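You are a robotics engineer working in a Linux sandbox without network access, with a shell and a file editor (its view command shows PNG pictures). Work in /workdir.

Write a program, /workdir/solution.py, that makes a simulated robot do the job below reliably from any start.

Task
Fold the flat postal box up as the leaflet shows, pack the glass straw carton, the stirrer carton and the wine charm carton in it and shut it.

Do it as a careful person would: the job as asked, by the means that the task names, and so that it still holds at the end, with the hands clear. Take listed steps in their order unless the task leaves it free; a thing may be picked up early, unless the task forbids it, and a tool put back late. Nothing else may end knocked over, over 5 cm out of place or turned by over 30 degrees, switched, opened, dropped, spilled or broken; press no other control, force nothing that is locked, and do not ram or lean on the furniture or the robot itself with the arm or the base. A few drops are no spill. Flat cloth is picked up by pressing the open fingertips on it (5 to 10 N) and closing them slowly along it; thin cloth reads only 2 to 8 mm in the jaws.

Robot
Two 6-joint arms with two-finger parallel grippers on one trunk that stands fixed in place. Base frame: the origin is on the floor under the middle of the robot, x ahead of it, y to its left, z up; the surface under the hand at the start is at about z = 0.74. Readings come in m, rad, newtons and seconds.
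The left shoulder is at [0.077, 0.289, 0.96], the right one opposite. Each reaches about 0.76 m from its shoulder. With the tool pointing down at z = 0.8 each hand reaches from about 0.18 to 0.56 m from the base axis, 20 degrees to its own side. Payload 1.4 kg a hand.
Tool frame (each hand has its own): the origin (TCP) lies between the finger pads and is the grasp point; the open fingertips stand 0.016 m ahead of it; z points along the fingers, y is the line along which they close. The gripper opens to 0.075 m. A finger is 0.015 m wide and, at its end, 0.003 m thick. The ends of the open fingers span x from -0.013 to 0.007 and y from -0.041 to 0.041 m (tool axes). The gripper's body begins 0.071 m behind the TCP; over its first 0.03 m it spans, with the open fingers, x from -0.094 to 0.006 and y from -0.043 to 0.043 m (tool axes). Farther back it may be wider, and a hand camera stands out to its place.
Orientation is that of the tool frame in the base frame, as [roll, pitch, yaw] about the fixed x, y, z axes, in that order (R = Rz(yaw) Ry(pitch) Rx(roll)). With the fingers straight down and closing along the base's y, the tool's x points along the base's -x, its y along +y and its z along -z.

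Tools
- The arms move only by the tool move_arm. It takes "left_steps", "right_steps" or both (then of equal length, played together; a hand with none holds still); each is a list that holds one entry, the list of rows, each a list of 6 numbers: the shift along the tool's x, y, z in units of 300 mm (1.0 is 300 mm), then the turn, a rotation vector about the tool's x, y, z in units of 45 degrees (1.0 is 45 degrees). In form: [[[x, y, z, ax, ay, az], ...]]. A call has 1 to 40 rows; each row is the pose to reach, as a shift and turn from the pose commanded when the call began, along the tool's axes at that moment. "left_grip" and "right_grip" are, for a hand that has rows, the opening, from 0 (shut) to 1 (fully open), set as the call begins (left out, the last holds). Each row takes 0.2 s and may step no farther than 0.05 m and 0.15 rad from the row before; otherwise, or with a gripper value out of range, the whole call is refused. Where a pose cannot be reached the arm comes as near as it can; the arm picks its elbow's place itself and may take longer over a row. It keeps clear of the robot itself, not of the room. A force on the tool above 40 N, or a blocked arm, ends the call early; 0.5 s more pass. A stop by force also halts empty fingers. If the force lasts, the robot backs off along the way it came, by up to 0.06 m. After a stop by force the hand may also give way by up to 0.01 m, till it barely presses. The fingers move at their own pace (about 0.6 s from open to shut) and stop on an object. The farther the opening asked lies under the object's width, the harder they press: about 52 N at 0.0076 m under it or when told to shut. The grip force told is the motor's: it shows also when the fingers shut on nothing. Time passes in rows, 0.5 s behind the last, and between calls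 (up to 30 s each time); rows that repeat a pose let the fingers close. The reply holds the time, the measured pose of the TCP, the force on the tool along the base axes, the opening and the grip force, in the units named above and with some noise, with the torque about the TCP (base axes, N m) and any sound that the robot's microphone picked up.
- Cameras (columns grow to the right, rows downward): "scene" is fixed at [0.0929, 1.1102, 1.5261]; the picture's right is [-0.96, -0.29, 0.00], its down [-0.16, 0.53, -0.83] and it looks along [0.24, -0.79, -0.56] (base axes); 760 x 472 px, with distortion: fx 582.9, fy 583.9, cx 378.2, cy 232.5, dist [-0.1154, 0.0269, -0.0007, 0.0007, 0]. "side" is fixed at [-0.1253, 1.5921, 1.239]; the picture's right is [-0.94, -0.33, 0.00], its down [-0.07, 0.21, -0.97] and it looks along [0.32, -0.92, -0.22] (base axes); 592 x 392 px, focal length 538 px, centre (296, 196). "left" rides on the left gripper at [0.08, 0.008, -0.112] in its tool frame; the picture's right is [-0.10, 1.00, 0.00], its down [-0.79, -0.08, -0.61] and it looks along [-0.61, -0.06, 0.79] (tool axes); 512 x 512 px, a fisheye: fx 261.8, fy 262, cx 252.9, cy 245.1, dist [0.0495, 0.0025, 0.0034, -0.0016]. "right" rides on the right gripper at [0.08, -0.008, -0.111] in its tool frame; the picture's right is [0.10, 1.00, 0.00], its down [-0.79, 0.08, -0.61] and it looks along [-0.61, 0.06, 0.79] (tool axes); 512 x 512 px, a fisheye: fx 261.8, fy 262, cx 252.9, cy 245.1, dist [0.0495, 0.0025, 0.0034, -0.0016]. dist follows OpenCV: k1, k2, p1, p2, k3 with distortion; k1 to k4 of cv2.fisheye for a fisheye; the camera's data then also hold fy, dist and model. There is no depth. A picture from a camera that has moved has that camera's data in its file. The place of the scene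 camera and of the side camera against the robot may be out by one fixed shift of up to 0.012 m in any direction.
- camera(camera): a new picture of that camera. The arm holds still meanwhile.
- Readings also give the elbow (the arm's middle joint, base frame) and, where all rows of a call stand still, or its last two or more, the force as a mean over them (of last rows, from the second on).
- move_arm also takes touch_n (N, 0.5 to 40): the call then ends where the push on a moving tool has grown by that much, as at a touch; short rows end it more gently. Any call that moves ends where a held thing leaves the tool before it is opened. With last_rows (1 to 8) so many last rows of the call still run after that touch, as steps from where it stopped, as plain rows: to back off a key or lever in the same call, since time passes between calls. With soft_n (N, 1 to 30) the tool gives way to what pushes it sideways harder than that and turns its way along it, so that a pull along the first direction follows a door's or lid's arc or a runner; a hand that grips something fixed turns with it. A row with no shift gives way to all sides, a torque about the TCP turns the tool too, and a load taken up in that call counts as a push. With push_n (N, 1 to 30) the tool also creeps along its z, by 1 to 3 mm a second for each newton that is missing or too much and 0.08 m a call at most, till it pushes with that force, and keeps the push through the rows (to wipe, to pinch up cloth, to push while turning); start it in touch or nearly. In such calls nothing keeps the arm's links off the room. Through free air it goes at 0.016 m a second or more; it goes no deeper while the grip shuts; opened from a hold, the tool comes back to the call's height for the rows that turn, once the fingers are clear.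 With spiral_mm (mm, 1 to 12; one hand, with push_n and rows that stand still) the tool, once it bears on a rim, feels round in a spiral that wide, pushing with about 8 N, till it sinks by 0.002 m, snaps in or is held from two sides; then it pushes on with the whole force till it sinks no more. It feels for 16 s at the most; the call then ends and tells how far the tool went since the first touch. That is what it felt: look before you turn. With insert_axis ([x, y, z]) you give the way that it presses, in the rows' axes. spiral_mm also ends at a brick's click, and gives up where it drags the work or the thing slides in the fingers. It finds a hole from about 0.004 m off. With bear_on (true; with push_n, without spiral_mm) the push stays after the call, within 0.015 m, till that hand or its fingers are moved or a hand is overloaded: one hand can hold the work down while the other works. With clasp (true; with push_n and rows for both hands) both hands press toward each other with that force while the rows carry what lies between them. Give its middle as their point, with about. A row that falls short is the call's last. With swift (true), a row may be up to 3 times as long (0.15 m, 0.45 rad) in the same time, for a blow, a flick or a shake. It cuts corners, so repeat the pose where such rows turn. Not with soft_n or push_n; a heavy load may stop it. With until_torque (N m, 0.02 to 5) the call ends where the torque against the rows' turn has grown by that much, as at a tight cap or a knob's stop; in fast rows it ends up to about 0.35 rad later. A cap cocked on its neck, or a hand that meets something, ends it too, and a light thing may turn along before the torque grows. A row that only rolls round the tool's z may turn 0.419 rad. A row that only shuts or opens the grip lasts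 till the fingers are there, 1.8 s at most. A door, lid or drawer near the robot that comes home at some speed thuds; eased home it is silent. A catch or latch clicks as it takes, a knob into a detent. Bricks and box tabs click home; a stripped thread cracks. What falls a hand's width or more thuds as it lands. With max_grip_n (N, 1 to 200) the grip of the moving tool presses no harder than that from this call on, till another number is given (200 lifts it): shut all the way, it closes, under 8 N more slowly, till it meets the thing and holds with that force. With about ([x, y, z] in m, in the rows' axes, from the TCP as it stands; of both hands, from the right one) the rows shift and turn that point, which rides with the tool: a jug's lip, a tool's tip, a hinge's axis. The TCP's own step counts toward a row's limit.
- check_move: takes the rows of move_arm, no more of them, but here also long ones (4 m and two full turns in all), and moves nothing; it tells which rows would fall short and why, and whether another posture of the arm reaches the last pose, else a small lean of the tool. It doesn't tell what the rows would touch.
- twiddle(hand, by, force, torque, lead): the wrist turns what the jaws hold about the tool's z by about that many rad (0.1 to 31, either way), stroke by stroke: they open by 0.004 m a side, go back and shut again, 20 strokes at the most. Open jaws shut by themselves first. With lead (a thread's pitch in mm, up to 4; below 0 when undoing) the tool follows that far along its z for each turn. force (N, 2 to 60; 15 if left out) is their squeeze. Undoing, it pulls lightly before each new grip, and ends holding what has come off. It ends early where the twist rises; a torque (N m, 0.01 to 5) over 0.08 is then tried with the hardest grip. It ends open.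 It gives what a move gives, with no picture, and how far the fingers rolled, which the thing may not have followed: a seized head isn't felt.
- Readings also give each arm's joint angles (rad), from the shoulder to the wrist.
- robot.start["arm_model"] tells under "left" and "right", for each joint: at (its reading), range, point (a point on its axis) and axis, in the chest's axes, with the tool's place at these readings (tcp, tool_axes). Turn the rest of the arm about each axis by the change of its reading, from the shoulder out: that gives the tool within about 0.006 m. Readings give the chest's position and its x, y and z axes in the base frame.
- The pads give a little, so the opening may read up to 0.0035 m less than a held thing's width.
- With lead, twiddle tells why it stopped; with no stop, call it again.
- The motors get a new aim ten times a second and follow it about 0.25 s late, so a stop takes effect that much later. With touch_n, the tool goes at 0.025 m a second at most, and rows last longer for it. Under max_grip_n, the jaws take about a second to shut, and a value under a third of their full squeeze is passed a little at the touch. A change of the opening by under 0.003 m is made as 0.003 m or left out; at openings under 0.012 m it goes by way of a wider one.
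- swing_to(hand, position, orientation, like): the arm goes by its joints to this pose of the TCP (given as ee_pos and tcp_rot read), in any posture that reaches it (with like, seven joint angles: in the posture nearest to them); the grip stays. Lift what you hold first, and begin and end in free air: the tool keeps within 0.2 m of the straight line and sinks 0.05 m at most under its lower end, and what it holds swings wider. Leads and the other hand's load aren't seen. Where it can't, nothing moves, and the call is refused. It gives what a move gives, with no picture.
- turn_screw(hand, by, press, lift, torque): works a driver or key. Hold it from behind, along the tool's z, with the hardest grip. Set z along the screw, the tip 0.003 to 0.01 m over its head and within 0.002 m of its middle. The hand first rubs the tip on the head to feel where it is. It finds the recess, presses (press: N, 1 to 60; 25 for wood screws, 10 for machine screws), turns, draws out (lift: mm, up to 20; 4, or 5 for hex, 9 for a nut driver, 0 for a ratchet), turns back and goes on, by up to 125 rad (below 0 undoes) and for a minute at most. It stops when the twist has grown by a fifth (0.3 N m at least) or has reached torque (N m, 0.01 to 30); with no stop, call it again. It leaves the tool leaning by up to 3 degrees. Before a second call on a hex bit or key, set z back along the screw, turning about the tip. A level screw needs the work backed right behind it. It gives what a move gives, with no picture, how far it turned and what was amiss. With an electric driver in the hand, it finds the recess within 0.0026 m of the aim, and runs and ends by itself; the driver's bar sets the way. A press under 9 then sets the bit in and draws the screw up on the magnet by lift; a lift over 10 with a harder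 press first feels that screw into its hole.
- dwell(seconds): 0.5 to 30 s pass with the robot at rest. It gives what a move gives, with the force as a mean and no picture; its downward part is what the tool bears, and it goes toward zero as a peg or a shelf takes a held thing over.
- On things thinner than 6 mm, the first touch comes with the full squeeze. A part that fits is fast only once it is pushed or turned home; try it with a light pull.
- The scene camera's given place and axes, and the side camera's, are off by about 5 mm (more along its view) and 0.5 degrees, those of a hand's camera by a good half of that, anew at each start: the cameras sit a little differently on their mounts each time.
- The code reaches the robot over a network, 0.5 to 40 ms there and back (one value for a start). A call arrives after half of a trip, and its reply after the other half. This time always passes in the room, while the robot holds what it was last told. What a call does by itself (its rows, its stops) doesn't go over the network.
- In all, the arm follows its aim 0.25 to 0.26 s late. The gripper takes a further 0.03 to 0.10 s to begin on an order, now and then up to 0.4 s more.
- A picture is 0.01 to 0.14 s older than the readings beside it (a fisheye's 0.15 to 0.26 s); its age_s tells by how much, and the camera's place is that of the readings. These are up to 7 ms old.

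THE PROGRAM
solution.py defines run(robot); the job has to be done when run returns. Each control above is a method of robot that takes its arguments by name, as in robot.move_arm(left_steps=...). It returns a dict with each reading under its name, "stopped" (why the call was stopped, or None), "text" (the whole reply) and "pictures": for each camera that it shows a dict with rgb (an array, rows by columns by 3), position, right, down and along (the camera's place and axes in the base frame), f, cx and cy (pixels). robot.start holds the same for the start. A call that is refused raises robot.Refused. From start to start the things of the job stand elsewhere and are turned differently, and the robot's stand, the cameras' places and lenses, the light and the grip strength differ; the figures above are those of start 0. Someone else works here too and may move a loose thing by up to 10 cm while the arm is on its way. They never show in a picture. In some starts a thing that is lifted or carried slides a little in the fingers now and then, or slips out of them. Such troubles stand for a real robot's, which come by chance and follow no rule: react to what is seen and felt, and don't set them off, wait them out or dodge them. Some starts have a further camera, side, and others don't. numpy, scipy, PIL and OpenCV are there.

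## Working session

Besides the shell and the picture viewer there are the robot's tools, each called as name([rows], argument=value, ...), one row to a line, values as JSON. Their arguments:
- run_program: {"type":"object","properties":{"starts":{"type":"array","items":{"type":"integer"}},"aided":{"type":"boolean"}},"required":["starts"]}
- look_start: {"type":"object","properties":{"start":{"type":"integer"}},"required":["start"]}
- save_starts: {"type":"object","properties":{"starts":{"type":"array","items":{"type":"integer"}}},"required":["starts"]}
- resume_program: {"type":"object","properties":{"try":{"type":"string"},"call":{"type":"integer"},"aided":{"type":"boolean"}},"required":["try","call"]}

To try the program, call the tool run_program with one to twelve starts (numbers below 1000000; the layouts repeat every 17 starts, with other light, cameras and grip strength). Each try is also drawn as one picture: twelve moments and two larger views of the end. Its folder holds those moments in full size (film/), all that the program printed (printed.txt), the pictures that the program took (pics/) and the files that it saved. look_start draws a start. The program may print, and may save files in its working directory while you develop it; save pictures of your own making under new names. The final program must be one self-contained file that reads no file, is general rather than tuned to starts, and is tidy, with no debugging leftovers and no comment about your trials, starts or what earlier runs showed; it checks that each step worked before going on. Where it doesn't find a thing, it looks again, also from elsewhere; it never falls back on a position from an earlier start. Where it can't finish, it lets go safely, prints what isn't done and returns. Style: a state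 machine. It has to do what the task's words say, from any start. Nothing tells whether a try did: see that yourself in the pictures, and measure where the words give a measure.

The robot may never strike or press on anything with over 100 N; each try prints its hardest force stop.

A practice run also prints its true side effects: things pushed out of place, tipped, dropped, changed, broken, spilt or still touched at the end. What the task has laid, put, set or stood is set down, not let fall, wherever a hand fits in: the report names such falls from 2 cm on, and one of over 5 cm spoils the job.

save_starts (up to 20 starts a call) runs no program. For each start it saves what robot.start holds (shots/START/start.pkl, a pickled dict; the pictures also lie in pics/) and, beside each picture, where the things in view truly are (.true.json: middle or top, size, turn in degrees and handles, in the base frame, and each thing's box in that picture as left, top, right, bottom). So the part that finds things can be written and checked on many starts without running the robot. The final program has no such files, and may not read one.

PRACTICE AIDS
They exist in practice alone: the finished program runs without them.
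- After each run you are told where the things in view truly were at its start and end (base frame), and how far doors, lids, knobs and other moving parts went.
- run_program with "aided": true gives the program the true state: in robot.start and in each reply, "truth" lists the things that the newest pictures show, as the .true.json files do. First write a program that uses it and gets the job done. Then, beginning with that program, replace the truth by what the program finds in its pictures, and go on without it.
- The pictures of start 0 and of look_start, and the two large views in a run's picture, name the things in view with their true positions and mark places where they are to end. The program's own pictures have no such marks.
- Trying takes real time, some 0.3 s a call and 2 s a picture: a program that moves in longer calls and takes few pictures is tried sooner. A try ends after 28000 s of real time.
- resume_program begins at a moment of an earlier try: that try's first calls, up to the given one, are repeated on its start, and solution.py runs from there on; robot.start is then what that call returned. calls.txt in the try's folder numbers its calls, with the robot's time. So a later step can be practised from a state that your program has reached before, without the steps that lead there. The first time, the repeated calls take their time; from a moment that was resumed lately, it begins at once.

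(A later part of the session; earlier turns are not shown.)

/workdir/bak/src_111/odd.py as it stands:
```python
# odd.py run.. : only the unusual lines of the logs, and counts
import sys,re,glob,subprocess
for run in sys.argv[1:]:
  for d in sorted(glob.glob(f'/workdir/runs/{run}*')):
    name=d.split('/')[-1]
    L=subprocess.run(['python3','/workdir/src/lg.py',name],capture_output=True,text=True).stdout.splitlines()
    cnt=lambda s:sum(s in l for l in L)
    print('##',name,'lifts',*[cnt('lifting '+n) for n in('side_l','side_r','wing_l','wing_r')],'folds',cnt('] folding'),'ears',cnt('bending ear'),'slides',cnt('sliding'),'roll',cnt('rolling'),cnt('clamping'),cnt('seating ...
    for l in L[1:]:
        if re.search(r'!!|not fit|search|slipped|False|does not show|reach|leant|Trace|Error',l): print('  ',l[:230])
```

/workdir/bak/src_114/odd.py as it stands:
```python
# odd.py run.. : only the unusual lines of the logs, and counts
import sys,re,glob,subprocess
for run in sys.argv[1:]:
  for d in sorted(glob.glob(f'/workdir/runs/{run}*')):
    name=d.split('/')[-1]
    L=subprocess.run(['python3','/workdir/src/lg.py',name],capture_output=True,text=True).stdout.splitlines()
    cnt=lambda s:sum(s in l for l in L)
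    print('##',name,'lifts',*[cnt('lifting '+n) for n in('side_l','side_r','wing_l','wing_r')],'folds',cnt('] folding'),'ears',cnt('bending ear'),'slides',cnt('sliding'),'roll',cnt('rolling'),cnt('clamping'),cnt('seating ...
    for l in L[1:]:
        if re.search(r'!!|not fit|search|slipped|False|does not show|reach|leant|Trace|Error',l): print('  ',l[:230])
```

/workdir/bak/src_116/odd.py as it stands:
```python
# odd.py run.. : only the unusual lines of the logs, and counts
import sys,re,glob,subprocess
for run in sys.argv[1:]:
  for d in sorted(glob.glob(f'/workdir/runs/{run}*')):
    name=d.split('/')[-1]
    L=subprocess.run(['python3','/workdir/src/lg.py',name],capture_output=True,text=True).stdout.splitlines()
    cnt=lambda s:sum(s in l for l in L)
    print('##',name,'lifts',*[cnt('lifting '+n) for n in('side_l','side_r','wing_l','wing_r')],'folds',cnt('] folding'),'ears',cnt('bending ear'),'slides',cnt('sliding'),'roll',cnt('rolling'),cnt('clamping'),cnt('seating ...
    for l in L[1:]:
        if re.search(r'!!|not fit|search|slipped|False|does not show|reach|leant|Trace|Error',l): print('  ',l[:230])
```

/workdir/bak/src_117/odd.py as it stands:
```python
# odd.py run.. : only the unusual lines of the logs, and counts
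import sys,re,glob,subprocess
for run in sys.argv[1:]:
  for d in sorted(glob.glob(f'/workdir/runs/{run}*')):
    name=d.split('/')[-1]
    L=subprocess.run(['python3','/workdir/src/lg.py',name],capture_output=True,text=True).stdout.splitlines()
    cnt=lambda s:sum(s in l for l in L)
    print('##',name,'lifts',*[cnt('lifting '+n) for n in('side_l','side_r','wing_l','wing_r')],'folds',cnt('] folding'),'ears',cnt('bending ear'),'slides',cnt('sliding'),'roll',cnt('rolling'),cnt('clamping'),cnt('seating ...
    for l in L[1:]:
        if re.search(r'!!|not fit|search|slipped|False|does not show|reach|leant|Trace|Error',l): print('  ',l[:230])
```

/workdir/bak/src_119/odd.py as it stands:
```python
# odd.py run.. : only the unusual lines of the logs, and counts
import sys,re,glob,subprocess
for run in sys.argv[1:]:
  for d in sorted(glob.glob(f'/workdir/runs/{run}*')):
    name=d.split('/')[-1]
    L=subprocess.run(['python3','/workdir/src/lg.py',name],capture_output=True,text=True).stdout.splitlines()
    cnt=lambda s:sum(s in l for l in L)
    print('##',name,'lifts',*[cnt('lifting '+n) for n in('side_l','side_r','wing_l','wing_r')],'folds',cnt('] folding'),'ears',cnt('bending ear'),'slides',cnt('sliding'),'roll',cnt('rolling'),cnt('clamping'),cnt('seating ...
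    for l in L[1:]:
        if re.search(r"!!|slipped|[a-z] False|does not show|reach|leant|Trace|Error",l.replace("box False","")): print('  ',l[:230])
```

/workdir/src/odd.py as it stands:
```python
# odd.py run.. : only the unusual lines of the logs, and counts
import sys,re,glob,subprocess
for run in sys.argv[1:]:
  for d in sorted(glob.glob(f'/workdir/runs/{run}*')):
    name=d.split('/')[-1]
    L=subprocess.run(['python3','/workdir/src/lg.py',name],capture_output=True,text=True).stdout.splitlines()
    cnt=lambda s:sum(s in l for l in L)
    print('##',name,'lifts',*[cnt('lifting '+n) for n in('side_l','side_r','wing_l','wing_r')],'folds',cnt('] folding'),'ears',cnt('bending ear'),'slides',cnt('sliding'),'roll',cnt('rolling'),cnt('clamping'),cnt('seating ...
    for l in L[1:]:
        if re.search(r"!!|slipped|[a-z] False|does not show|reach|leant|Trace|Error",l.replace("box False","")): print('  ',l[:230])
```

run_program(starts=[418,424,425,426,427,428,429,430], aided=true)

```text
start 418: the program ran to its end; ended at 1842 s after 1024 calls; force stops 0; side effects: none; picture: runs/134_start418/film.png
truly, at the start (base frame, m): flat postal box middle [0.483, 0.18, 0.741], turned -27.0 degrees; glass straw carton middle [0.515, -0.295, 0.753], turned -166.0 degrees; flat postal box inside top [0.484, 0.182, 0.743], turned -27.0 degrees; stirrer carton middle [0.501, -0.221, 0.753], turned -169.0 degrees; wine charm carton middle [0.487, -0.149, 0.754], turned -172.0 degrees; flat postal box left front ear middle [0.322, 0.149, 0.741], turned to -0.0 degrees (shut 90.0, open 0.0); flat postal box left side middle [0.369, 0.24, 0.741], turned to 0.0 degrees (shut 90.0, open 0.0); flat postal box front wall middle [0.435, 0.089, 0.741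], turned to -0.0 degrees (shut 90.0, open 0.0); flat postal box wall top middle [0.421, 0.062, 0.741], turned to -0.0 degrees (shut 90.0, open 0.0); flat postal box inner wall middle [0.408, 0.036, 0.741], turned to 0.0 degrees (shut 90.0, open 0.0); flat postal box left back ear middle [0.417, 0.33, 0.741], turned to 0.0 degrees (shut 90.0, open 0.0); flat postal box back wall middle [0.53, 0.272, 0.741], turned to -0.0 degrees (shut 90.0, open 0.0); flat postal box right front ear middle [0.549, 0.03, 0.741], turned to -0.0 degrees (shut 90.0, open 0.0); flat postal box right side middle [0.597, 0.121, 0.741], turned to 0.0 degrees (shut 90.0, open 0.0); flat postal box left lid wing middle [0.473, 0.416, 0.741], turned to 0.0 degrees (shut 90.0, open 0.0); white order tray middle [0.501, -0.221, 0.746], turned -169.0 degrees
truly, at the end (base frame, m): flat postal box middle [0.455, 0.097, 0.741], turned -20.0 degrees; glass straw carton middle [0.458, 0.105, 0.752], turned -112.0 degrees; flat postal box inside top [0.455, 0.098, 0.743], turned -20.0 degrees; stirrer carton middle [0.506, 0.088, 0.752], turned -110.0 degrees; wine charm carton middle [0.406, 0.121, 0.753], turned -111.0 degrees; white order tray middle [0.501, -0.221, 0.746], turned -169.0 degrees; flat postal box left back ear middle [0.411, 0.189, 0.768], turned to 91.8 degrees (shut 90.0, open 0.0); flat postal box wall top middle [0.43, 0.028, 0.795], turned to 85.6 degrees (shut 90.0, open 0.0); flat postal box back wall middle [0.481, 0.17, 0.768], turned to 87.9 degrees (shut 90.0, open 0.0); flat postal box left lid wing middle [0.367, 0.133, 0.774], turned to 95.8 degrees (shut 90.0, open 0.0); flat postal box front wall middle [0.429, 0.025, 0.768], turned to 89.5 degrees (shut 90.0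, open 0.0); flat postal box left side middle [0.359, 0.131, 0.768], turned to 89.8 degrees (shut 90.0, open 0.0); flat postal box inner wall middle [0.431, 0.031, 0.769], turned to 93.6 degrees (shut 90.0, open 0.0); flat postal box right front ear middle [0.498, 0.004, 0.768], turned to 89.6 degrees (shut 90.0, open 0.0); flat postal box lid flap middle [0.433, 0.035, 0.771], turned to 87.2 degrees (shut 90.0, open 0.0); flat postal box lid middle [0.457, 0.103, 0.794], turned to 92.6 degrees (shut 90.0, open 0.0)
truly, parts that move: flat postal box left front ear turns from 90 (shut) to 0 (open) degrees: -0 at the start, -46.1 to 160.8 on the way, 89.6 at the end; flat postal box left side turns from 90 (shut) to 0 (open) degrees: 0 at the start, 0 to 152.8 on the way, 89.8 at the end; flat postal box front wall turns from 90 (shut) to 0 (open) degrees: -0 at the start, -1.4 to 90.7 on the way, 89.5 at the end; flat postal box wall top turns from 90 (shut) to 0 (open) degrees: -0 at the start, -0.2 to 98.5 on the way, 85.6 at the end; flat postal box inner wall turns from 90 (shut) to 0 (open) degrees: 0 at the start, -0.1 to 109.8 on the way, 93.6 at the end; flat postal box left back ear turns from 90 (shut) to 0 (open) degrees: 0 at the start, -46.4 to 161.3 on the way, 91.8 at the end; flat postal box back wall turns from 90 (shut) to 0 (open) degrees: -0 at the start, -1 to 90.6 on the way, 87.9 at the end; flat postal box right front ear turns from 90 (shut) to 0 (open) degrees: -0 at the start, -76.7 to 160.7 on the way, 89.6 at the end

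start 424: the program ran to its end; ended at 1769 s after 992 calls; force stops 0; side effects: none; picture: runs/134_start424/film.png
truly, at the start (base frame, m): flat postal box middle [0.409, 0.248, 0.741], turned -79.0 degrees; glass straw carton middle [0.516, -0.158, 0.753], turned -167.0 degrees; flat postal box inside top [0.411, 0.248, 0.743], turned -79.0 degrees; stirrer carton middle [0.503, -0.085, 0.753], turned -170.0 degrees; wine charm carton middle [0.49, -0.013, 0.754], turned -173.0 degrees; flat postal box front wall middle [0.307, 0.228, 0.741], turned to -0.0 degrees (shut 90.0, open 0.0); flat postal box wall top middle [0.278, 0.222, 0.741], turned to -0.0 degrees (shut 90.0, open 0.0); flat postal box inner wall middle [0.249, 0.216, 0.741], turned to 0.0 degrees (shut 90.0, open 0.0); flat postal box right front ear middle [0.333, 0.102, 0.741], turned to -0.0 degrees (shut 90.0, open 0.0); flat postal box left front ear middle [0.284, 0.354, 0.741], turned to -0.0 degrees (shut 90.0, open 0.0); flat postal box right side middle [0.433, 0.122, 0.741], turned to 0.0 degrees (shut 90.0, open 0.0); flat postal box left side middle [0.384, 0.373, 0.741], turned to 0.0 degrees (shut 90.0, open 0.0); flat postal box back wall middle [0.51, 0.267, 0.741], turned to -0.0 degrees (shut 90.0, open 0.0); flat postal box right back ear middle [0.534, 0.141, 0.741], turned to 0.0 degrees (shut 90.0, open 0.0); flat postal box left back ear middle [0.485, 0.393, 0.741], turned to 0.0 degrees (shut 90.0, open 0.0); flat postal box lid middle [0.606, 0.286, 0.741], turned to 0.0 degrees (shut 90.0, open 0.0)
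truly, at the end (base frame, m): flat postal box middle [0.389, 0.145, 0.741], turned -8.0 degrees; glass straw carton middle [0.388, 0.155, 0.752], turned -100.0 degrees; flat postal box inside top [0.39, 0.146, 0.743], turned -8.0 degrees; stirrer carton middle [0.438, 0.146, 0.752], turned -99.0 degrees; wine charm carton middle [0.334, 0.162, 0.753], turned 83.0 degrees; flat postal box left back ear middle [0.327, 0.226, 0.768], turned to 91.1 degrees (shut 90.0, open 0.0); flat postal box back wall middle [0.4, 0.222, 0.768], turned to 87.9 degrees (shut 90.0, open 0.0); flat postal box lid middle [0.39, 0.152, 0.793], turned to 93.7 degrees (shut 90.0, open 0.0); flat postal box right back ear middle [0.47, 0.207, 0.768], turned to 91.8 degrees (shut 90.0, open 0.0); yellow t-shirt middle [0.579, -0.328, 0.772], its own corners (two of the hem, then the upper outer ends) [[0.575, -0.249, 0.741], [0.583, -0.321, 0.741], [0.481, -0.377, 0.741], [0.656, -0.273, 0.741]], the middle of its top edge [0.557, -0.412, 0.745], 20% lying open; white order tray middle [0.503, -0.085, 0.746], turned -170.0 degrees; flat postal box left lid wing middle [0.295, 0.161, 0.772], turned to 94.2 degrees (shut 90.0, open 0.0); flat postal box left side middle [0.289, 0.158, 0.768], turned to 89.8 degrees (shut 90.0, open 0.0); flat postal box right lid wing middle [0.484, 0.136, 0.772], turned to 97.0 degrees (shut 90.0, open 0.0); flat postal box wall top middle [0.38, 0.072, 0.795], turned to 85.6 degrees (shut 90.0, open 0.0); flat postal box right side middle [0.49, 0.131, 0.768], turned to 90.9 degrees (shut 90.0, open 0.0)
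truly, parts that move: flat postal box front wall turns from 90 (shut) to 0 (open) degrees: -0 at the start, -2.7 to 90.6 on the way, 89.5 at the end; flat postal box wall top turns from 90 (shut) to 0 (open) degrees: -0 at the start, -0.3 to 98.5 on the way, 85.6 at the end; flat postal box inner wall turns from 90 (shut) to 0 (open) degrees: 0 at the start, -0.1 to 108.8 on the way, 93.6 at the end; flat postal box right front ear turns from 90 (shut) to 0 (open) degrees: -0 at the start, -69.2 to 160.4 on the way, 89.6 at the end; flat postal box left front ear turns from 90 (shut) to 0 (open) degrees: -0 at the start, -53.8 to 161.2 on the way, 89.6 at the end; flat postal box right side turns from 90 (shut) to 0 (open) degrees: 0 at the start, 0 to 158.4 on the way, 90.9 at the end; flat postal box left side turns from 90 (shut) to 0 (open) degrees: 0 at the start, 0 to 154.9 on the way, 89.8 at the end; flat postal box back wall turns from 90 (shut) to 0 (open) degrees: -0 at the start, -1.5 to 90 on the way, 87.9 at the end

start 425: the program ran to its end; ended at 1809 s after 1028 calls; force stops 1, the hardest at 40 N; side effects: none; picture: runs/134_start425/film.png
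truly, at the start (base frame, m): flat postal box middle [0.393, 0.166, 0.741], turned -92.0 degrees; glass straw carton middle [0.25, -0.157, 0.753], turned 71.0 degrees; flat postal box inside top [0.395, 0.166, 0.743], turned -92.0 degrees; stirrer carton middle [0.319, -0.185, 0.753], turned 68.0 degrees; wine charm carton middle [0.387, -0.212, 0.754], turned 65.0 degrees; flat postal box front wall middle [0.29, 0.169, 0.741], turned to -0.0 degrees (shut 90.0, open 0.0); white order tray middle [0.319, -0.185, 0.746], turned 68.0 degrees; flat postal box wall top middle [0.26, 0.17, 0.741], turned to -0.0 degrees (shut 90.0, open 0.0); flat postal box inner wall middle [0.231, 0.171, 0.741], turned to 0.0 degrees (shut 90.0, open 0.0); flat postal box right front ear middle [0.287, 0.041, 0.741], turned to -0.0 degrees (shut 90.0, open 0.0); flat postal box right side middle [0.39, 0.038, 0.741], turned to 0.0 degrees (shut 90.0, open 0.0); flat postal box left front ear middle [0.295, 0.297, 0.741], turned to -0.0 degrees (shut 90.0, open 0.0); flat postal box left side middle [0.397, 0.294, 0.741], turned to 0.0 degrees (shut 90.0, open 0.0); flat postal box back wall middle [0.497, 0.163, 0.741], turned to -0.0 degrees (shut 90.0, open 0.0); flat postal box right back ear middle [0.492, 0.035, 0.741], turned to 0.0 degrees (shut 90.0, open 0.0); flat postal box left back ear middle [0.5, 0.291, 0.741], turned to 0.0 degrees (shut 90.0, open 0.0)
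truly, at the end (base frame, m): flat postal box middle [0.352, 0.09, 0.741], turned -9.0 degrees; glass straw carton middle [0.354, 0.102, 0.752], turned 81.0 degrees; flat postal box inside top [0.353, 0.092, 0.743], turned -9.0 degrees; stirrer carton middle [0.402, 0.088, 0.752], turned 81.0 degrees; wine charm carton middle [0.3, 0.108, 0.753], turned 80.0 degrees; white order tray middle [0.319, -0.185, 0.746], turned 68.0 degrees; flat postal box wall top middle [0.341, 0.018, 0.795], turned to 84.6 degrees (shut 90.0, open 0.0); flat postal box back wall middle [0.364, 0.167, 0.768], turned to 87.9 degrees (shut 90.0, open 0.0); flat postal box left back ear middle [0.293, 0.173, 0.768], turned to 91.0 degrees (shut 90.0, open 0.0); flat postal box right front ear middle [0.412, 0.006, 0.768], turned to 89.6 degrees (shut 90.0, open 0.0); flat postal box front wall middle [0.34, 0.014, 0.768], turned to 89.5 degrees (shut 90.0, open 0.0); flat postal box right back ear middle [0.435, 0.151, 0.768], turned to 91.3 degrees (shut 90.0, open 0.0); flat postal box inner wall middle [0.341, 0.021, 0.769], turned to 94.6 degrees (shut 90.0, open 0.0); flat postal box lid flap middle [0.342, 0.026, 0.766], turned to 85.2 degrees (shut 90.0, open 0.0); flat postal box lid middle [0.353, 0.097, 0.791], turned to 94.6 degrees (shut 90.0, open 0.0); flat postal box left front ear middle [0.27, 0.029, 0.768], turned to 89.6 degrees (shut 90.0, open 0.0)
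truly, parts that move: flat postal box front wall turns from 90 (shut) to 0 (open) degrees: -0 at the start, -4 to 90.6 on the way, 89.5 at the end; flat postal box wall top turns from 90 (shut) to 0 (open) degrees: -0 at the start, -0.3 to 98.4 on the way, 84.6 at the end; flat postal box inner wall turns from 90 (shut) to 0 (open) degrees: 0 at the start, 0 to 109.7 on the way, 94.6 at the end; flat postal box right front ear turns from 90 (shut) to 0 (open) degrees: -0 at the start, -76.1 to 160.6 on the way, 89.6 at the end; flat postal box right side turns from 90 (shut) to 0 (open) degrees: 0 at the start, 0 to 160.3 on the way, 90.8 at the end; flat postal box left front ear turns from 90 (shut) to 0 (open) degrees: -0 at the start, -73.1 to 160.9 on the way, 89.6 at the end; flat postal box left side turns from 90 (shut) to 0 (open) degrees: 0 at the start, 0 to 159.5 on the way, 90.8 at the end; flat postal box back wall turns from 90 (shut) to 0 (open) degrees: -0 at the start, -1.6 to 90.4 on the way, 87.9 at the end

start 426: the program ran to its end; ended at 1940 s after 1087 calls; force stops 0; side effects: none; picture: runs/134_start426/film.png
truly, at the start (base frame, m): flat postal box middle [0.352, 0.164, 0.741], turned -106.0 degrees; glass straw carton middle [0.329, -0.269, 0.753], turned 157.0 degrees; flat postal box inside top [0.354, 0.164, 0.743], turned -106.0 degrees; stirrer carton middle [0.362, -0.202, 0.753], turned 154.0 degrees; wine charm carton middle [0.395, -0.137, 0.754], turned 151.0 degrees; flat postal box back wall middle [0.451, 0.135, 0.741], turned to -0.0 degrees (shut 90.0, open 0.0); flat postal box front wall middle [0.253, 0.194, 0.741], turned to -0.0 degrees (shut 90.0, open 0.0); flat postal box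 left side middle [0.389, 0.287, 0.741], turned to 0.0 degrees (shut 90.0, open 0.0); flat postal box right side middle [0.316, 0.042, 0.741], turned to 0.0 degrees (shut 90.0, open 0.0); flat postal box wall top middle [0.225, 0.202, 0.741], turned to -0.0 degrees (shut 90.0, open 0.0); flat postal box left back ear middle [0.487, 0.258, 0.741], turned to 0.0 degrees (shut 90.0, open 0.0); flat postal box left front ear middle [0.29, 0.316, 0.741], turned to -0.0 degrees (shut 90.0, open 0.0); flat postal box inner wall middle [0.196, 0.21, 0.741], turned to -0.0 degrees (shut 90.0, open 0.0); flat postal box right back ear middle [0.414, 0.013, 0.741], turned to 0.0 degrees (shut 90.0, open 0.0); flat postal box right front ear middle [0.218, 0.071, 0.741], turned to -0.0 degrees (shut 90.0, open 0.0); white order tray middle [0.362, -0.202, 0.746], turned 154.0 degrees
truly, at the end (base frame, m): flat postal box middle [0.35, 0.096, 0.741], turned -9.0 degrees; glass straw carton middle [0.351, 0.101, 0.752], turned -99.0 degrees; flat postal box inside top [0.35, 0.097, 0.743], turned -9.0 degrees; stirrer carton middle [0.398, 0.094, 0.752], turned -99.0 degrees; wine charm carton middle [0.298, 0.112, 0.753], turned -100.0 degrees; white order tray middle [0.362, -0.202, 0.746], turned 154.0 degrees; flat postal box back wall middle [0.361, 0.172, 0.768], turned to 87.9 degrees (shut 90.0, open 0.0); flat postal box wall top middle [0.339, 0.023, 0.795], turned to 86.8 degrees (shut 90.0, open 0.0); flat postal box left back ear middle [0.29, 0.178, 0.768], turned to 90.4 degrees (shut 90.0, open 0.0); flat postal box right back ear middle [0.432, 0.157, 0.768], turned to 90.8 degrees (shut 90.0, open 0.0); flat postal box right front ear middle [0.41, 0.012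, 0.768], turned to 89.6 degrees (shut 90.0, open 0.0); flat postal box front wall middle [0.338, 0.02, 0.768], turned to 89.5 degrees (shut 90.0, open 0.0); flat postal box inner wall middle [0.339, 0.027, 0.769], turned to 92.4 degrees (shut 90.0, open 0.0); flat postal box lid flap middle [0.34, 0.031, 0.766], turned to 85.0 degrees (shut 90.0, open 0.0); flat postal box lid middle [0.351, 0.102, 0.791], turned to 94.8 degrees (shut 90.0, open 0.0); flat postal box left front ear middle [0.268, 0.034, 0.768], turned to 89.6 degrees (shut 90.0, open 0.0)
truly, parts that move: flat postal box back wall turns from 90 (shut) to 0 (open) degrees: -0 at the start, -1.6 to 87.9 on the way, 87.9 at the end; flat postal box front wall turns from 90 (shut) to 0 (open) degrees: -0 at the start, -3.2 to 90.6 on the way, 89.5 at the end; flat postal box left side turns from 90 (shut) to 0 (open) degrees: 0 at the start, 0 to 158.2 on the way, 90.7 at the end; flat postal box right side turns from 90 (shut) to 0 (open) degrees: 0 at the start, 0 to 156 on the way, 90.8 at the end; flat postal box wall top turns from 90 (shut) to 0 (open) degrees: -0 at the start, -0.3 to 98.7 on the way, 86.8 at the end; flat postal box left back ear turns from 90 (shut) to 0 (open) degrees: 0 at the start, -69.6 to 161.2 on the way, 90.4 at the end; flat postal box left front ear turns from 90 (shut) to 0 (open) degrees: -0 at the start, -69.6 to 160.4 on the way, 89.6 at the end; flat postal box inner wall turns from 90 (shut) to 0 (open) degrees: -0 at the start, -0.1 to 109.6 on the way, 92.4 at the end

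start 427: the program ran to its end; ended at 1754 s after 969 calls; force stops 1, the hardest at 40 N; side effects: none; picture: runs/134_start427/film.png
truly, at the start (base frame, m): flat postal box middle [0.449, 0.145, 0.741], turned -89.0 degrees; glass straw carton middle [0.455, -0.109, 0.753], turned 21.0 degrees; flat postal box inside top [0.45, 0.145, 0.743], turned -89.0 degrees; stirrer carton middle [0.478, -0.18, 0.753], turned 18.0 degrees; wine charm carton middle [0.501, -0.249, 0.754], turned 15.0 degrees; flat postal box inner wall middle [0.286, 0.143, 0.741], turned to -0.0 degrees (shut 90.0, open 0.0); flat postal box wall top middle [0.315, 0.144, 0.741], turned to -0.0 degrees (shut 90.0, open 0.0); flat postal box front wall middle [0.345, 0.144, 0.741], turned to -0.0 degrees (shut 90.0, open 0.0); flat postal box right front ear middle [0.347, 0.016, 0.741], turned to -0.0 degrees (shut 90.0, open 0.0); flat postal box left front ear middle [0.345, 0.272, 0.741], turned to -0.0 degrees (shut 90.0, open 0.0); flat postal box right side middle [0.45, 0.017, 0.741], turned to 0.0 degrees (shut 90.0, open 0.0); flat postal box left side middle [0.447, 0.273, 0.741], turned to 0.0 degrees (shut 90.0, open 0.0); flat postal box back wall middle [0.552, 0.146, 0.741], turned to -0.0 degrees (shut 90.0, open 0.0); flat postal box right back ear middle [0.552, 0.018, 0.741], turned to 0.0 degrees (shut 90.0, open 0.0); flat postal box left back ear middle [0.55, 0.274, 0.741], turned to 0.0 degrees (shut 90.0, open 0.0); white order tray middle [0.478, -0.18, 0.746], turned 18.0 degrees
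truly, at the end (base frame, m): flat postal box middle [0.382, 0.101, 0.741], turned -9.0 degrees; glass straw carton middle [0.383, 0.111, 0.752], turned 82.0 degrees; flat postal box inside top [0.382, 0.102, 0.743], turned -9.0 degrees; stirrer carton middle [0.431, 0.101, 0.752], turned 81.0 degrees; wine charm carton middle [0.329, 0.116, 0.753], turned 81.0 degrees; white order tray middle [0.478, -0.18, 0.746], turned 18.0 degrees; flat postal box left back ear middle [0.322, 0.183, 0.768], turned to 91.4 degrees (shut 90.0, open 0.0); flat postal box back wall middle [0.394, 0.177, 0.768], turned to 87.9 degrees (shut 90.0, open 0.0); flat postal box wall top middle [0.371, 0.028, 0.794], turned to 90.7 degrees (shut 90.0, open 0.0); flat postal box right back ear middle [0.464, 0.161, 0.767], turned to 92.0 degrees (shut 90.0, open 0.0); flat postal box front wall middle [0.371, 0.025, 0.768], turned to 89.5 degrees (shut 90.0, open 0.0); flat postal box right front ear middle [0.442, 0.017, 0.767], turned to 89.6 degrees (shut 90.0, open 0.0); flat postal box inner wall middle [0.372, 0.032, 0.768], turned to 88.6 degrees (shut 90.0, open 0.0); flat postal box lid middle [0.383, 0.108, 0.792], turned to 94.1 degrees (shut 90.0, open 0.0); flat postal box lid flap middle [0.372, 0.036, 0.767], turned to 85.7 degrees (shut 90.0, open 0.0); flat postal box left front ear middle [0.3, 0.039, 0.768], turned to 89.6 degrees (shut 90.0, open 0.0)
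truly, parts that move: flat postal box inner wall turns from 90 (shut) to 0 (open) degrees: -0 at the start, -0.1 to 109.5 on the way, 88.6 at the end; flat postal box wall top turns from 90 (shut) to 0 (open) degrees: -0 at the start, -0.3 to 98.7 on the way, 90.7 at the end; flat postal box front wall turns from 90 (shut) to 0 (open) degrees: -0 at the start, -5.3 to 90.6 on the way, 89.5 at the end; flat postal box right front ear turns from 90 (shut) to 0 (open) degrees: -0 at the start, -75.9 to 158.4 on the way, 89.6 at the end; flat postal box left front ear turns from 90 (shut) to 0 (open) degrees: -0 at the start, -43.1 to 160.7 on the way, 89.6 at the end; flat postal box right side turns from 90 (shut) to 0 (open) degrees: 0 at the start, 0 to 160.4 on the way, 91.1 at the end; flat postal box left side turns from 90 (shut) to 0 (open) degrees: 0 at the start, 0 to 152 on the way, 89.8 at the end; flat postal box back wall turns from 90 (shut) to 0 (open) degrees: -0 at the start, -1.6 to 90.5 on the way, 87.9 at the end

start 428: the program ran to its end; ended at 1767 s after 1003 calls; force stops 0; side effects: none; picture: runs/134_start428/film.png
truly, at the start (base frame, m): flat postal box middle [0.467, 0.347, 0.741], turned -101.0 degrees; glass straw carton middle [0.428, 0.005, 0.753], turned 50.0 degrees; flat postal box inside top [0.468, 0.347, 0.743], turned -101.0 degrees; stirrer carton middle [0.483, -0.046, 0.753], turned 47.0 degrees; wine charm carton middle [0.536, -0.096, 0.754], turned 44.0 degrees; flat postal box right front ear middle [0.342, 0.241, 0.741], turned to -0.0 degrees (shut 90.0, open 0.0); flat postal box right side middle [0.443, 0.221, 0.741], turned to 0.0 degrees (shut 90.0, open 0.0); flat postal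 box front wall middle [0.365, 0.367, 0.741], turned to -0.0 degrees (shut 90.0, open 0.0); flat postal box wall top middle [0.336, 0.372, 0.741], turned to -0.0 degrees (shut 90.0, open 0.0); flat postal box inner wall middle [0.307, 0.378, 0.741], turned to 0.0 degrees (shut 90.0, open 0.0); flat postal box right back ear middle [0.544, 0.203, 0.741], turned to 0.0 degrees (shut 90.0, open 0.0); flat postal box back wall middle [0.568, 0.328, 0.741], turned to -0.0 degrees (shut 90.0, open 0.0); flat postal box left front ear middle [0.39, 0.492, 0.741], turned to -0.0 degrees (shut 90.0, open 0.0); flat postal box left side middle [0.49, 0.473, 0.741], turned to 0.0 degrees (shut 90.0, open 0.0); yellow t-shirt middle [0.629, -0.328, 0.772], its own corners (two of the hem, then the upper outer ends) [[0.625, -0.249, 0.741], [0.633, -0.321, 0.741], [0.531, -0.377, 0.741], [0.706, -0.273, 0.741]], the middle of its top edge [0.607, -0.412, 0.745], 20% lying open; white order tray middle [0.483, -0.046, 0.746], turned 47.0 degrees
truly, at the end (base frame, m): flat postal box middle [0.341, 0.197, 0.741], turned -8.0 degrees; glass straw carton middle [0.341, 0.21, 0.752], turned -98.0 degrees; flat postal box inside top [0.341, 0.199, 0.743], turned -8.0 degrees; stirrer carton middle [0.39, 0.197, 0.752], turned -98.0 degrees; wine charm carton middle [0.288, 0.213, 0.753], turned 82.0 degrees; flat postal box back wall middle [0.351, 0.274, 0.768], turned to 87.9 degrees (shut 90.0, open 0.0); flat postal box right back ear middle [0.422, 0.259, 0.768], turned to 91.7 degrees (shut 90.0, open 0.0); flat postal box left back ear middle [0.279, 0.279, 0.768], turned to 91.7 degrees (shut 90.0, open 0.0); flat postal box lid middle [0.342, 0.204, 0.792], turned to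 94.3 degrees (shut 90.0, open 0.0); flat postal box right lid wing middle [0.435, 0.188, 0.771], turned to 96.8 degrees (shut 90.0, open 0.0); flat postal box left lid wing middle [0.247, 0.215, 0.771], turned to 95.3 degrees (shut 90.0, open 0.0); flat postal box right side middle [0.441, 0.183, 0.768], turned to 89.8 degrees (shut 90.0, open 0.0); flat postal box left side middle [0.24, 0.211, 0.768], turned to 90.0 degrees (shut 90.0, open 0.0); white order tray middle [0.481, -0.052, 0.746], turned 48.0 degrees; flat postal box wall top middle [0.33, 0.124, 0.795], turned to 87.2 degrees (shut 90.0, open 0.0); flat postal box lid flap middle [0.332, 0.133, 0.767], turned to 85.5 degrees (shut 90.0, open 0.0)
truly, parts that move: flat postal box right front ear turns from 90 (shut) to 0 (open) degrees: -0 at the start, -73.5 to 160.4 on the way, 89.6 at the end; flat postal box right side turns from 90 (shut) to 0 (open) degrees: 0 at the start, 0 to 159.7 on the way, 89.8 at the end; flat postal box front wall turns from 90 (shut) to 0 (open) degrees: -0 at the start, -2.3 to 90.6 on the way, 89.5 at the end; flat postal box wall top turns from 90 (shut) to 0 (open) degrees: -0 at the start, -0.2 to 98.5 on the way, 87.2 at the end; flat postal box inner wall turns from 90 (shut) to 0 (open) degrees: 0 at the start, 0 to 108.8 on the way, 92.1 at the end; flat postal box right back ear turns from 90 (shut) to 0 (open) degrees: 0 at the start, -73.4 to 161.1 on the way, 91.7 at the end; flat postal box back wall turns from 90 (shut) to 0 (open) degrees: -0 at the start, -1.9 to 90.6 on the way, 87.9 at the end; flat postal box left front ear turns from 90 (shut) to 0 (open) degrees: -0 at the start, -45.8 to 160.7 on the way, 89.6 at the end

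start 429: the program ran to its end; ended at 1819 s after 1030 calls; force stops 1, the hardest at 40 N; side effects: none; picture: runs/134_start429/film.png
truly, at the start (base frame, m): flat postal box middle [0.425, 0.234, 0.741], turned -64.0 degrees; glass straw carton middle [0.635, -0.188, 0.753], turned -124.0 degrees; flat postal box inside top [0.427, 0.234, 0.743], turned -64.0 degrees; stirrer carton middle [0.575, -0.142, 0.753], turned -127.0 degrees; wine charm carton middle [0.517, -0.098, 0.754], turned -130.0 degrees; flat postal box front wall middle [0.332, 0.188, 0.741], turned to -0.0 degrees (shut 90.0, open 0.0); flat postal box wall top middle [0.306, 0.175, 0.741], turned to -0.0 degrees (shut 90.0, open 0.0); flat postal box inner wall middle [0.279, 0.162, 0.741], turned to -0.0 degrees (shut 90.0, open 0.0); flat postal box right front ear middle [0.389, 0.074, 0.741], turned to -0.0 degrees (shut 90.0, open 0.0); flat postal box right side middle [0.481, 0.118, 0.741], turned to 0.0 degrees (shut 90.0, open 0.0); flat postal box left front ear middle [0.277, 0.304, 0.741], turned to -0.0 degrees (shut 90.0, open 0.0); flat postal box left side middle [0.369, 0.349, 0.741], turned to 0.0 degrees (shut 90.0, open 0.0); flat postal box back wall middle [0.518, 0.279, 0.741], turned to -0.0 degrees (shut 90.0, open 0.0); flat postal box right back ear middle [0.574, 0.163, 0.741], turned to 0.0 degrees (shut 90.0, open 0.0); flat postal box left back ear middle [0.461, 0.394, 0.741], turned to 0.0 degrees (shut 90.0, open 0.0); flat postal box lid middle [0.606, 0.322, 0.741], turned to 0.0 degrees (shut 90.0, open 0.0)
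truly, at the end (base frame, m): flat postal box middle [0.386, 0.147, 0.741], turned -8.0 degrees; glass straw carton middle [0.387, 0.158, 0.752], turned -100.0 degrees; flat postal box inside top [0.386, 0.149, 0.743], turned -8.0 degrees; stirrer carton middle [0.434, 0.146, 0.752], turned -100.0 degrees; wine charm carton middle [0.331, 0.161, 0.753], turned -98.0 degrees; flat postal box left back ear middle [0.324, 0.229, 0.768], turned to 92.1 degrees (shut 90.0, open 0.0); flat postal box back wall middle [0.397, 0.224, 0.768], turned to 88.0 degrees (shut 90.0, open 0.0); flat postal box right back ear middle [0.467, 0.208, 0.768], turned to 92.7 degrees (shut 90.0, open 0.0); flat postal box lid middle [0.387, 0.154, 0.791], turned to 94.6 degrees (shut 90.0, open 0.0); flat postal box left lid wing middle [0.293, 0.165, 0.771], turned to 96.4 degrees (shut 90.0, open 0.0); flat postal box left side middle [0.285, 0.161, 0.768], turned to 89.8 degrees (shut 90.0, open 0.0); white order tray middle [0.575, -0.142, 0.746], turned -127.0 degrees; flat postal box right lid wing middle [0.48, 0.138, 0.771], turned to 95.9 degrees (shut 90.0, open 0.0); flat postal box wall top middle [0.375, 0.074, 0.795], turned to 86.5 degrees (shut 90.0, open 0.0); flat postal box right side middle [0.486, 0.133, 0.768], turned to 90.8 degrees (shut 90.0, open 0.0); flat postal box front wall middle [0.375, 0.071, 0.768], turned to 89.5 degrees (shut 90.0, open 0.0)
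truly, parts that move: flat postal box front wall turns from 90 (shut) to 0 (open) degrees: -0 at the start, -2.2 to 90.6 on the way, 89.5 at the end; flat postal box wall top turns from 90 (shut) to 0 (open) degrees: -0 at the start, -0.2 to 98.8 on the way, 86.5 at the end; flat postal box inner wall turns from 90 (shut) to 0 (open) degrees: -0 at the start, -0.1 to 109.3 on the way, 92.7 at the end; flat postal box right front ear turns from 90 (shut) to 0 (open) degrees: -0 at the start, -76.1 to 160.6 on the way, 89.6 at the end; flat postal box right side turns from 90 (shut) to 0 (open) degrees: 0 at the start, 0 to 160.4 on the way, 90.8 at the end; flat postal box left front ear turns from 90 (shut) to 0 (open) degrees: -0 at the start, -62.3 to 159.4 on the way, 89.6 at the end; flat postal box left side turns from 90 (shut) to 0 (open) degrees: 0 at the start, 0 to 157.5 on the way, 89.8 at the end; flat postal box back wall turns from 90 (shut) to 0 (open) degrees: -0 at the start, -1 to 90.3 on the way, 88 at the end

start 430: the program ran to its end; ended at 1699 s after 948 calls; force stops 0; side effects: none; picture: runs/134_start430/film.png
truly, at the start (base frame, m): flat postal box middle [0.387, 0.286, 0.741], turned 26.0 degrees; glass straw carton middle [0.244, -0.133, 0.753], turned 90.0 degrees; flat postal box inside top [0.386, 0.287, 0.743], turned 26.0 degrees; stirrer carton middle [0.319, -0.137, 0.753], turned 87.0 degrees; wine charm carton middle [0.392, -0.142, 0.754], turned 84.0 degrees; flat postal box left side middle [0.272, 0.229, 0.741], turned to 0.0 degrees (shut 90.0, open 0.0); flat postal box back wall middle [0.342, 0.379, 0.741], turned to -0.0 degrees (shut 90.0, open 0.0); flat postal box left back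 ear middle [0.227, 0.322, 0.741], turned to 0.0 degrees (shut 90.0, open 0.0); white order tray middle [0.319, -0.137, 0.746], turned 87.0 degrees; flat postal box front wall middle [0.433, 0.193, 0.741], turned to -0.0 degrees (shut 90.0, open 0.0); flat postal box left front ear middle [0.317, 0.137, 0.741], turned to -0.0 degrees (shut 90.0, open 0.0); flat postal box wall top middle [0.446, 0.166, 0.741], turned to -0.0 degrees (shut 90.0, open 0.0); flat postal box right side middle [0.502, 0.342, 0.741], turned to 0.0 degrees (shut 90.0, open 0.0); flat postal box inner wall middle [0.459, 0.14, 0.741], turned to 0.0 degrees (shut 90.0, open 0.0); flat postal box lid middle [0.299, 0.467, 0.741], turned to 0.0 degrees (shut 90.0, open 0.0); flat postal box right back ear middle [0.457, 0.434, 0.741], turned to 0.0 degrees (shut 90.0, open 0.0)
truly, at the end (base frame, m): flat postal box middle [0.394, 0.173, 0.741], turned -10.0 degrees; glass straw carton middle [0.398, 0.185, 0.752], turned 80.0 degrees; flat postal box inside top [0.394, 0.175, 0.743], turned -10.0 degrees; stirrer carton middle [0.443, 0.169, 0.752], turned 79.0 degrees; wine charm carton middle [0.343, 0.193, 0.753], turned 80.0 degrees; flat postal box left back ear middle [0.335, 0.257, 0.768], turned to 91.1 degrees (shut 90.0, open 0.0); flat postal box back wall middle [0.407, 0.25, 0.768], turned to 87.9 degrees (shut 90.0, open 0.0); white order tray middle [0.317, -0.137, 0.746], turned 86.0 degrees; flat postal box lid middle [0.395, 0.18, 0.792], turned to 94.1 degrees (shut 90.0, open 0.0); flat postal box right back ear middle [0.477, 0.232, 0.768], turned to 91.8 degrees (shut 90.0, open 0.0); flat postal box left lid wing middle [0.301, 0.194, 0.772], turned to 95.2 degrees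 (shut 90.0, open 0.0); flat postal box left side middle [0.294, 0.19, 0.768], turned to 89.8 degrees (shut 90.0, open 0.0); yellow t-shirt middle [0.58, -0.378, 0.772], its own corners (two of the hem, then the upper outer ends) [[0.575, -0.299, 0.741], [0.583, -0.371, 0.741], [0.481, -0.427, 0.741], [0.656, -0.323, 0.741]], the middle of its top edge [0.557, -0.462, 0.745], 20% lying open; flat postal box right lid wing middle [0.487, 0.162, 0.772], turned to 98.2 degrees (shut 90.0, open 0.0); flat postal box wall top middle [0.381, 0.101, 0.795], turned to 89.6 degrees (shut 90.0, open 0.0); flat postal box right side middle [0.493, 0.156, 0.768], turned to 90.7 degrees (shut 90.0, open 0.0)
truly, parts that move: flat postal box left side turns from 90 (shut) to 0 (open) degrees: 0 at the start, 0 to 153.8 on the way, 89.8 at the end; flat postal box back wall turns from 90 (shut) to 0 (open) degrees: -0 at the start, -4.1 to 89.9 on the way, 87.9 at the end; flat postal box left back ear turns from 90 (shut) to 0 (open) degrees: 0 at the start, -50.2 to 161.2 on the way, 91.1 at the end; flat postal box front wall turns from 90 (shut) to 0 (open) degrees: -0 at the start, -3.7 to 90.6 on the way, 89.5 at the end; flat postal box left front ear turns from 90 (shut) to 0 (open) degrees: -0 at the start, -49.9 to 159.9 on the way, 89.6 at the end; flat postal box wall top turns from 90 (shut) to 0 (open) degrees: -0 at the start, -0.3 to 98.8 on the way, 89.6 at the end; flat postal box right side turns from 90 (shut) to 0 (open) degrees: 0 at the start, 0 to 151.3 on the way, 90.7 at the end; flat postal box inner wall turns from 90 (shut) to 0 (open) degrees: 0 at the start, 0 to 108.1 on the way, 89.7 at the end
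```

```bash
cd /workdir/src; python3 odd.py 134 | cut -c1-200
```

```text
## 134_start418 lifts 3 3 2 2 folds 4 ears 5 slides 9 roll 1 1 2 back 1 flap 1 shut 1 | end [1024] t=1842 cpu=10 ['back=88', 'wing_l=96', 'lid=93', 'flap=87', 'wing_r=98']
   !! [548] In state fold_front: stopped in row 8 (right hand): the arm was blocked.
## 134_start424 lifts 3 3 2 2 folds 4 ears 5 slides 9 roll 1 0 1 back 1 flap 1 shut 1 | end [992] t=1769 cpu=116 ['back=88', 'lid=94', 'wing_l=94', 'wing_r=97', 'flap=86']
## 134_start425 lifts 3 4 3 2 folds 4 ears 6 slides 6 roll 1 0 1 back 1 flap 1 shut 1 | end [1028] t=1809 cpu=11 ['back=88', 'wing_l=98', 'wing_r=96', 'lid=95', 'flap=85']
   !! [559] In state fold_front: stopped in row 8 (right hand): the force on the tool passed its limit at 40 N (the readings are from after the stop).
   !! [934] In state pack: the fingers have not come down beside the wine charm carton.
## 134_start426 lifts 6 5 3 2 folds 4 ears 5 slides 6 roll 1 0 1 back 1 flap 1 shut 1 | end [1087] t=1940 cpu=10 ['back=88', 'wing_r=95', 'lid=95', 'wing_l=98', 'flap=85']
## 134_start427 lifts 3 3 3 3 folds 4 ears 5 slides 6 roll 1 0 1 back 1 flap 1 shut 1 | end [969] t=1754 cpu=99  ['back=88', 'wing_l=95', 'wing_r=96', 'lid=94', 'flap=86']
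   !! [507] In state fold_front: stopped in row 8 (right hand): the force on the tool passed its limit at 40 N (the readings are from after the stop).
## 134_start428 lifts 3 2 2 2 folds 4 ears 5 slides 10 roll 1 0 1 back 1 flap 1 shut 1 | end [1003] t=1767 cpu=10 ['back=88', 'wing_r=97', 'lid=94', 'flap=86', 'wing_l=95']
   !! [880] In state pack: stopped in row 7 (right hand): the held thing left the tool.
## 134_start429 lifts 4 4 3 3 folds 4 ears 5 slides 6 roll 1 0 1 back 1 flap 1 shut 1 | end [1030] t=1819 cpu=97 ['back=88', 'lid=95', 'wing_l=96', 'wing_r=96', 'flap=85']
   !! [234] In state fold_sides: stopped in row 1 (left hand): the force on the tool passed its limit at 40 N (the readings are from after the stop).
## 134_start430 lifts 3 3 2 2 folds 4 ears 5 slides 7 roll 1 0 1 back 1 flap 1 shut 1 | end [948] t=1699 cpu=107 ['back=88', 'lid=94', 'wing_r=98', 'wing_l=95', 'flap=86']
```

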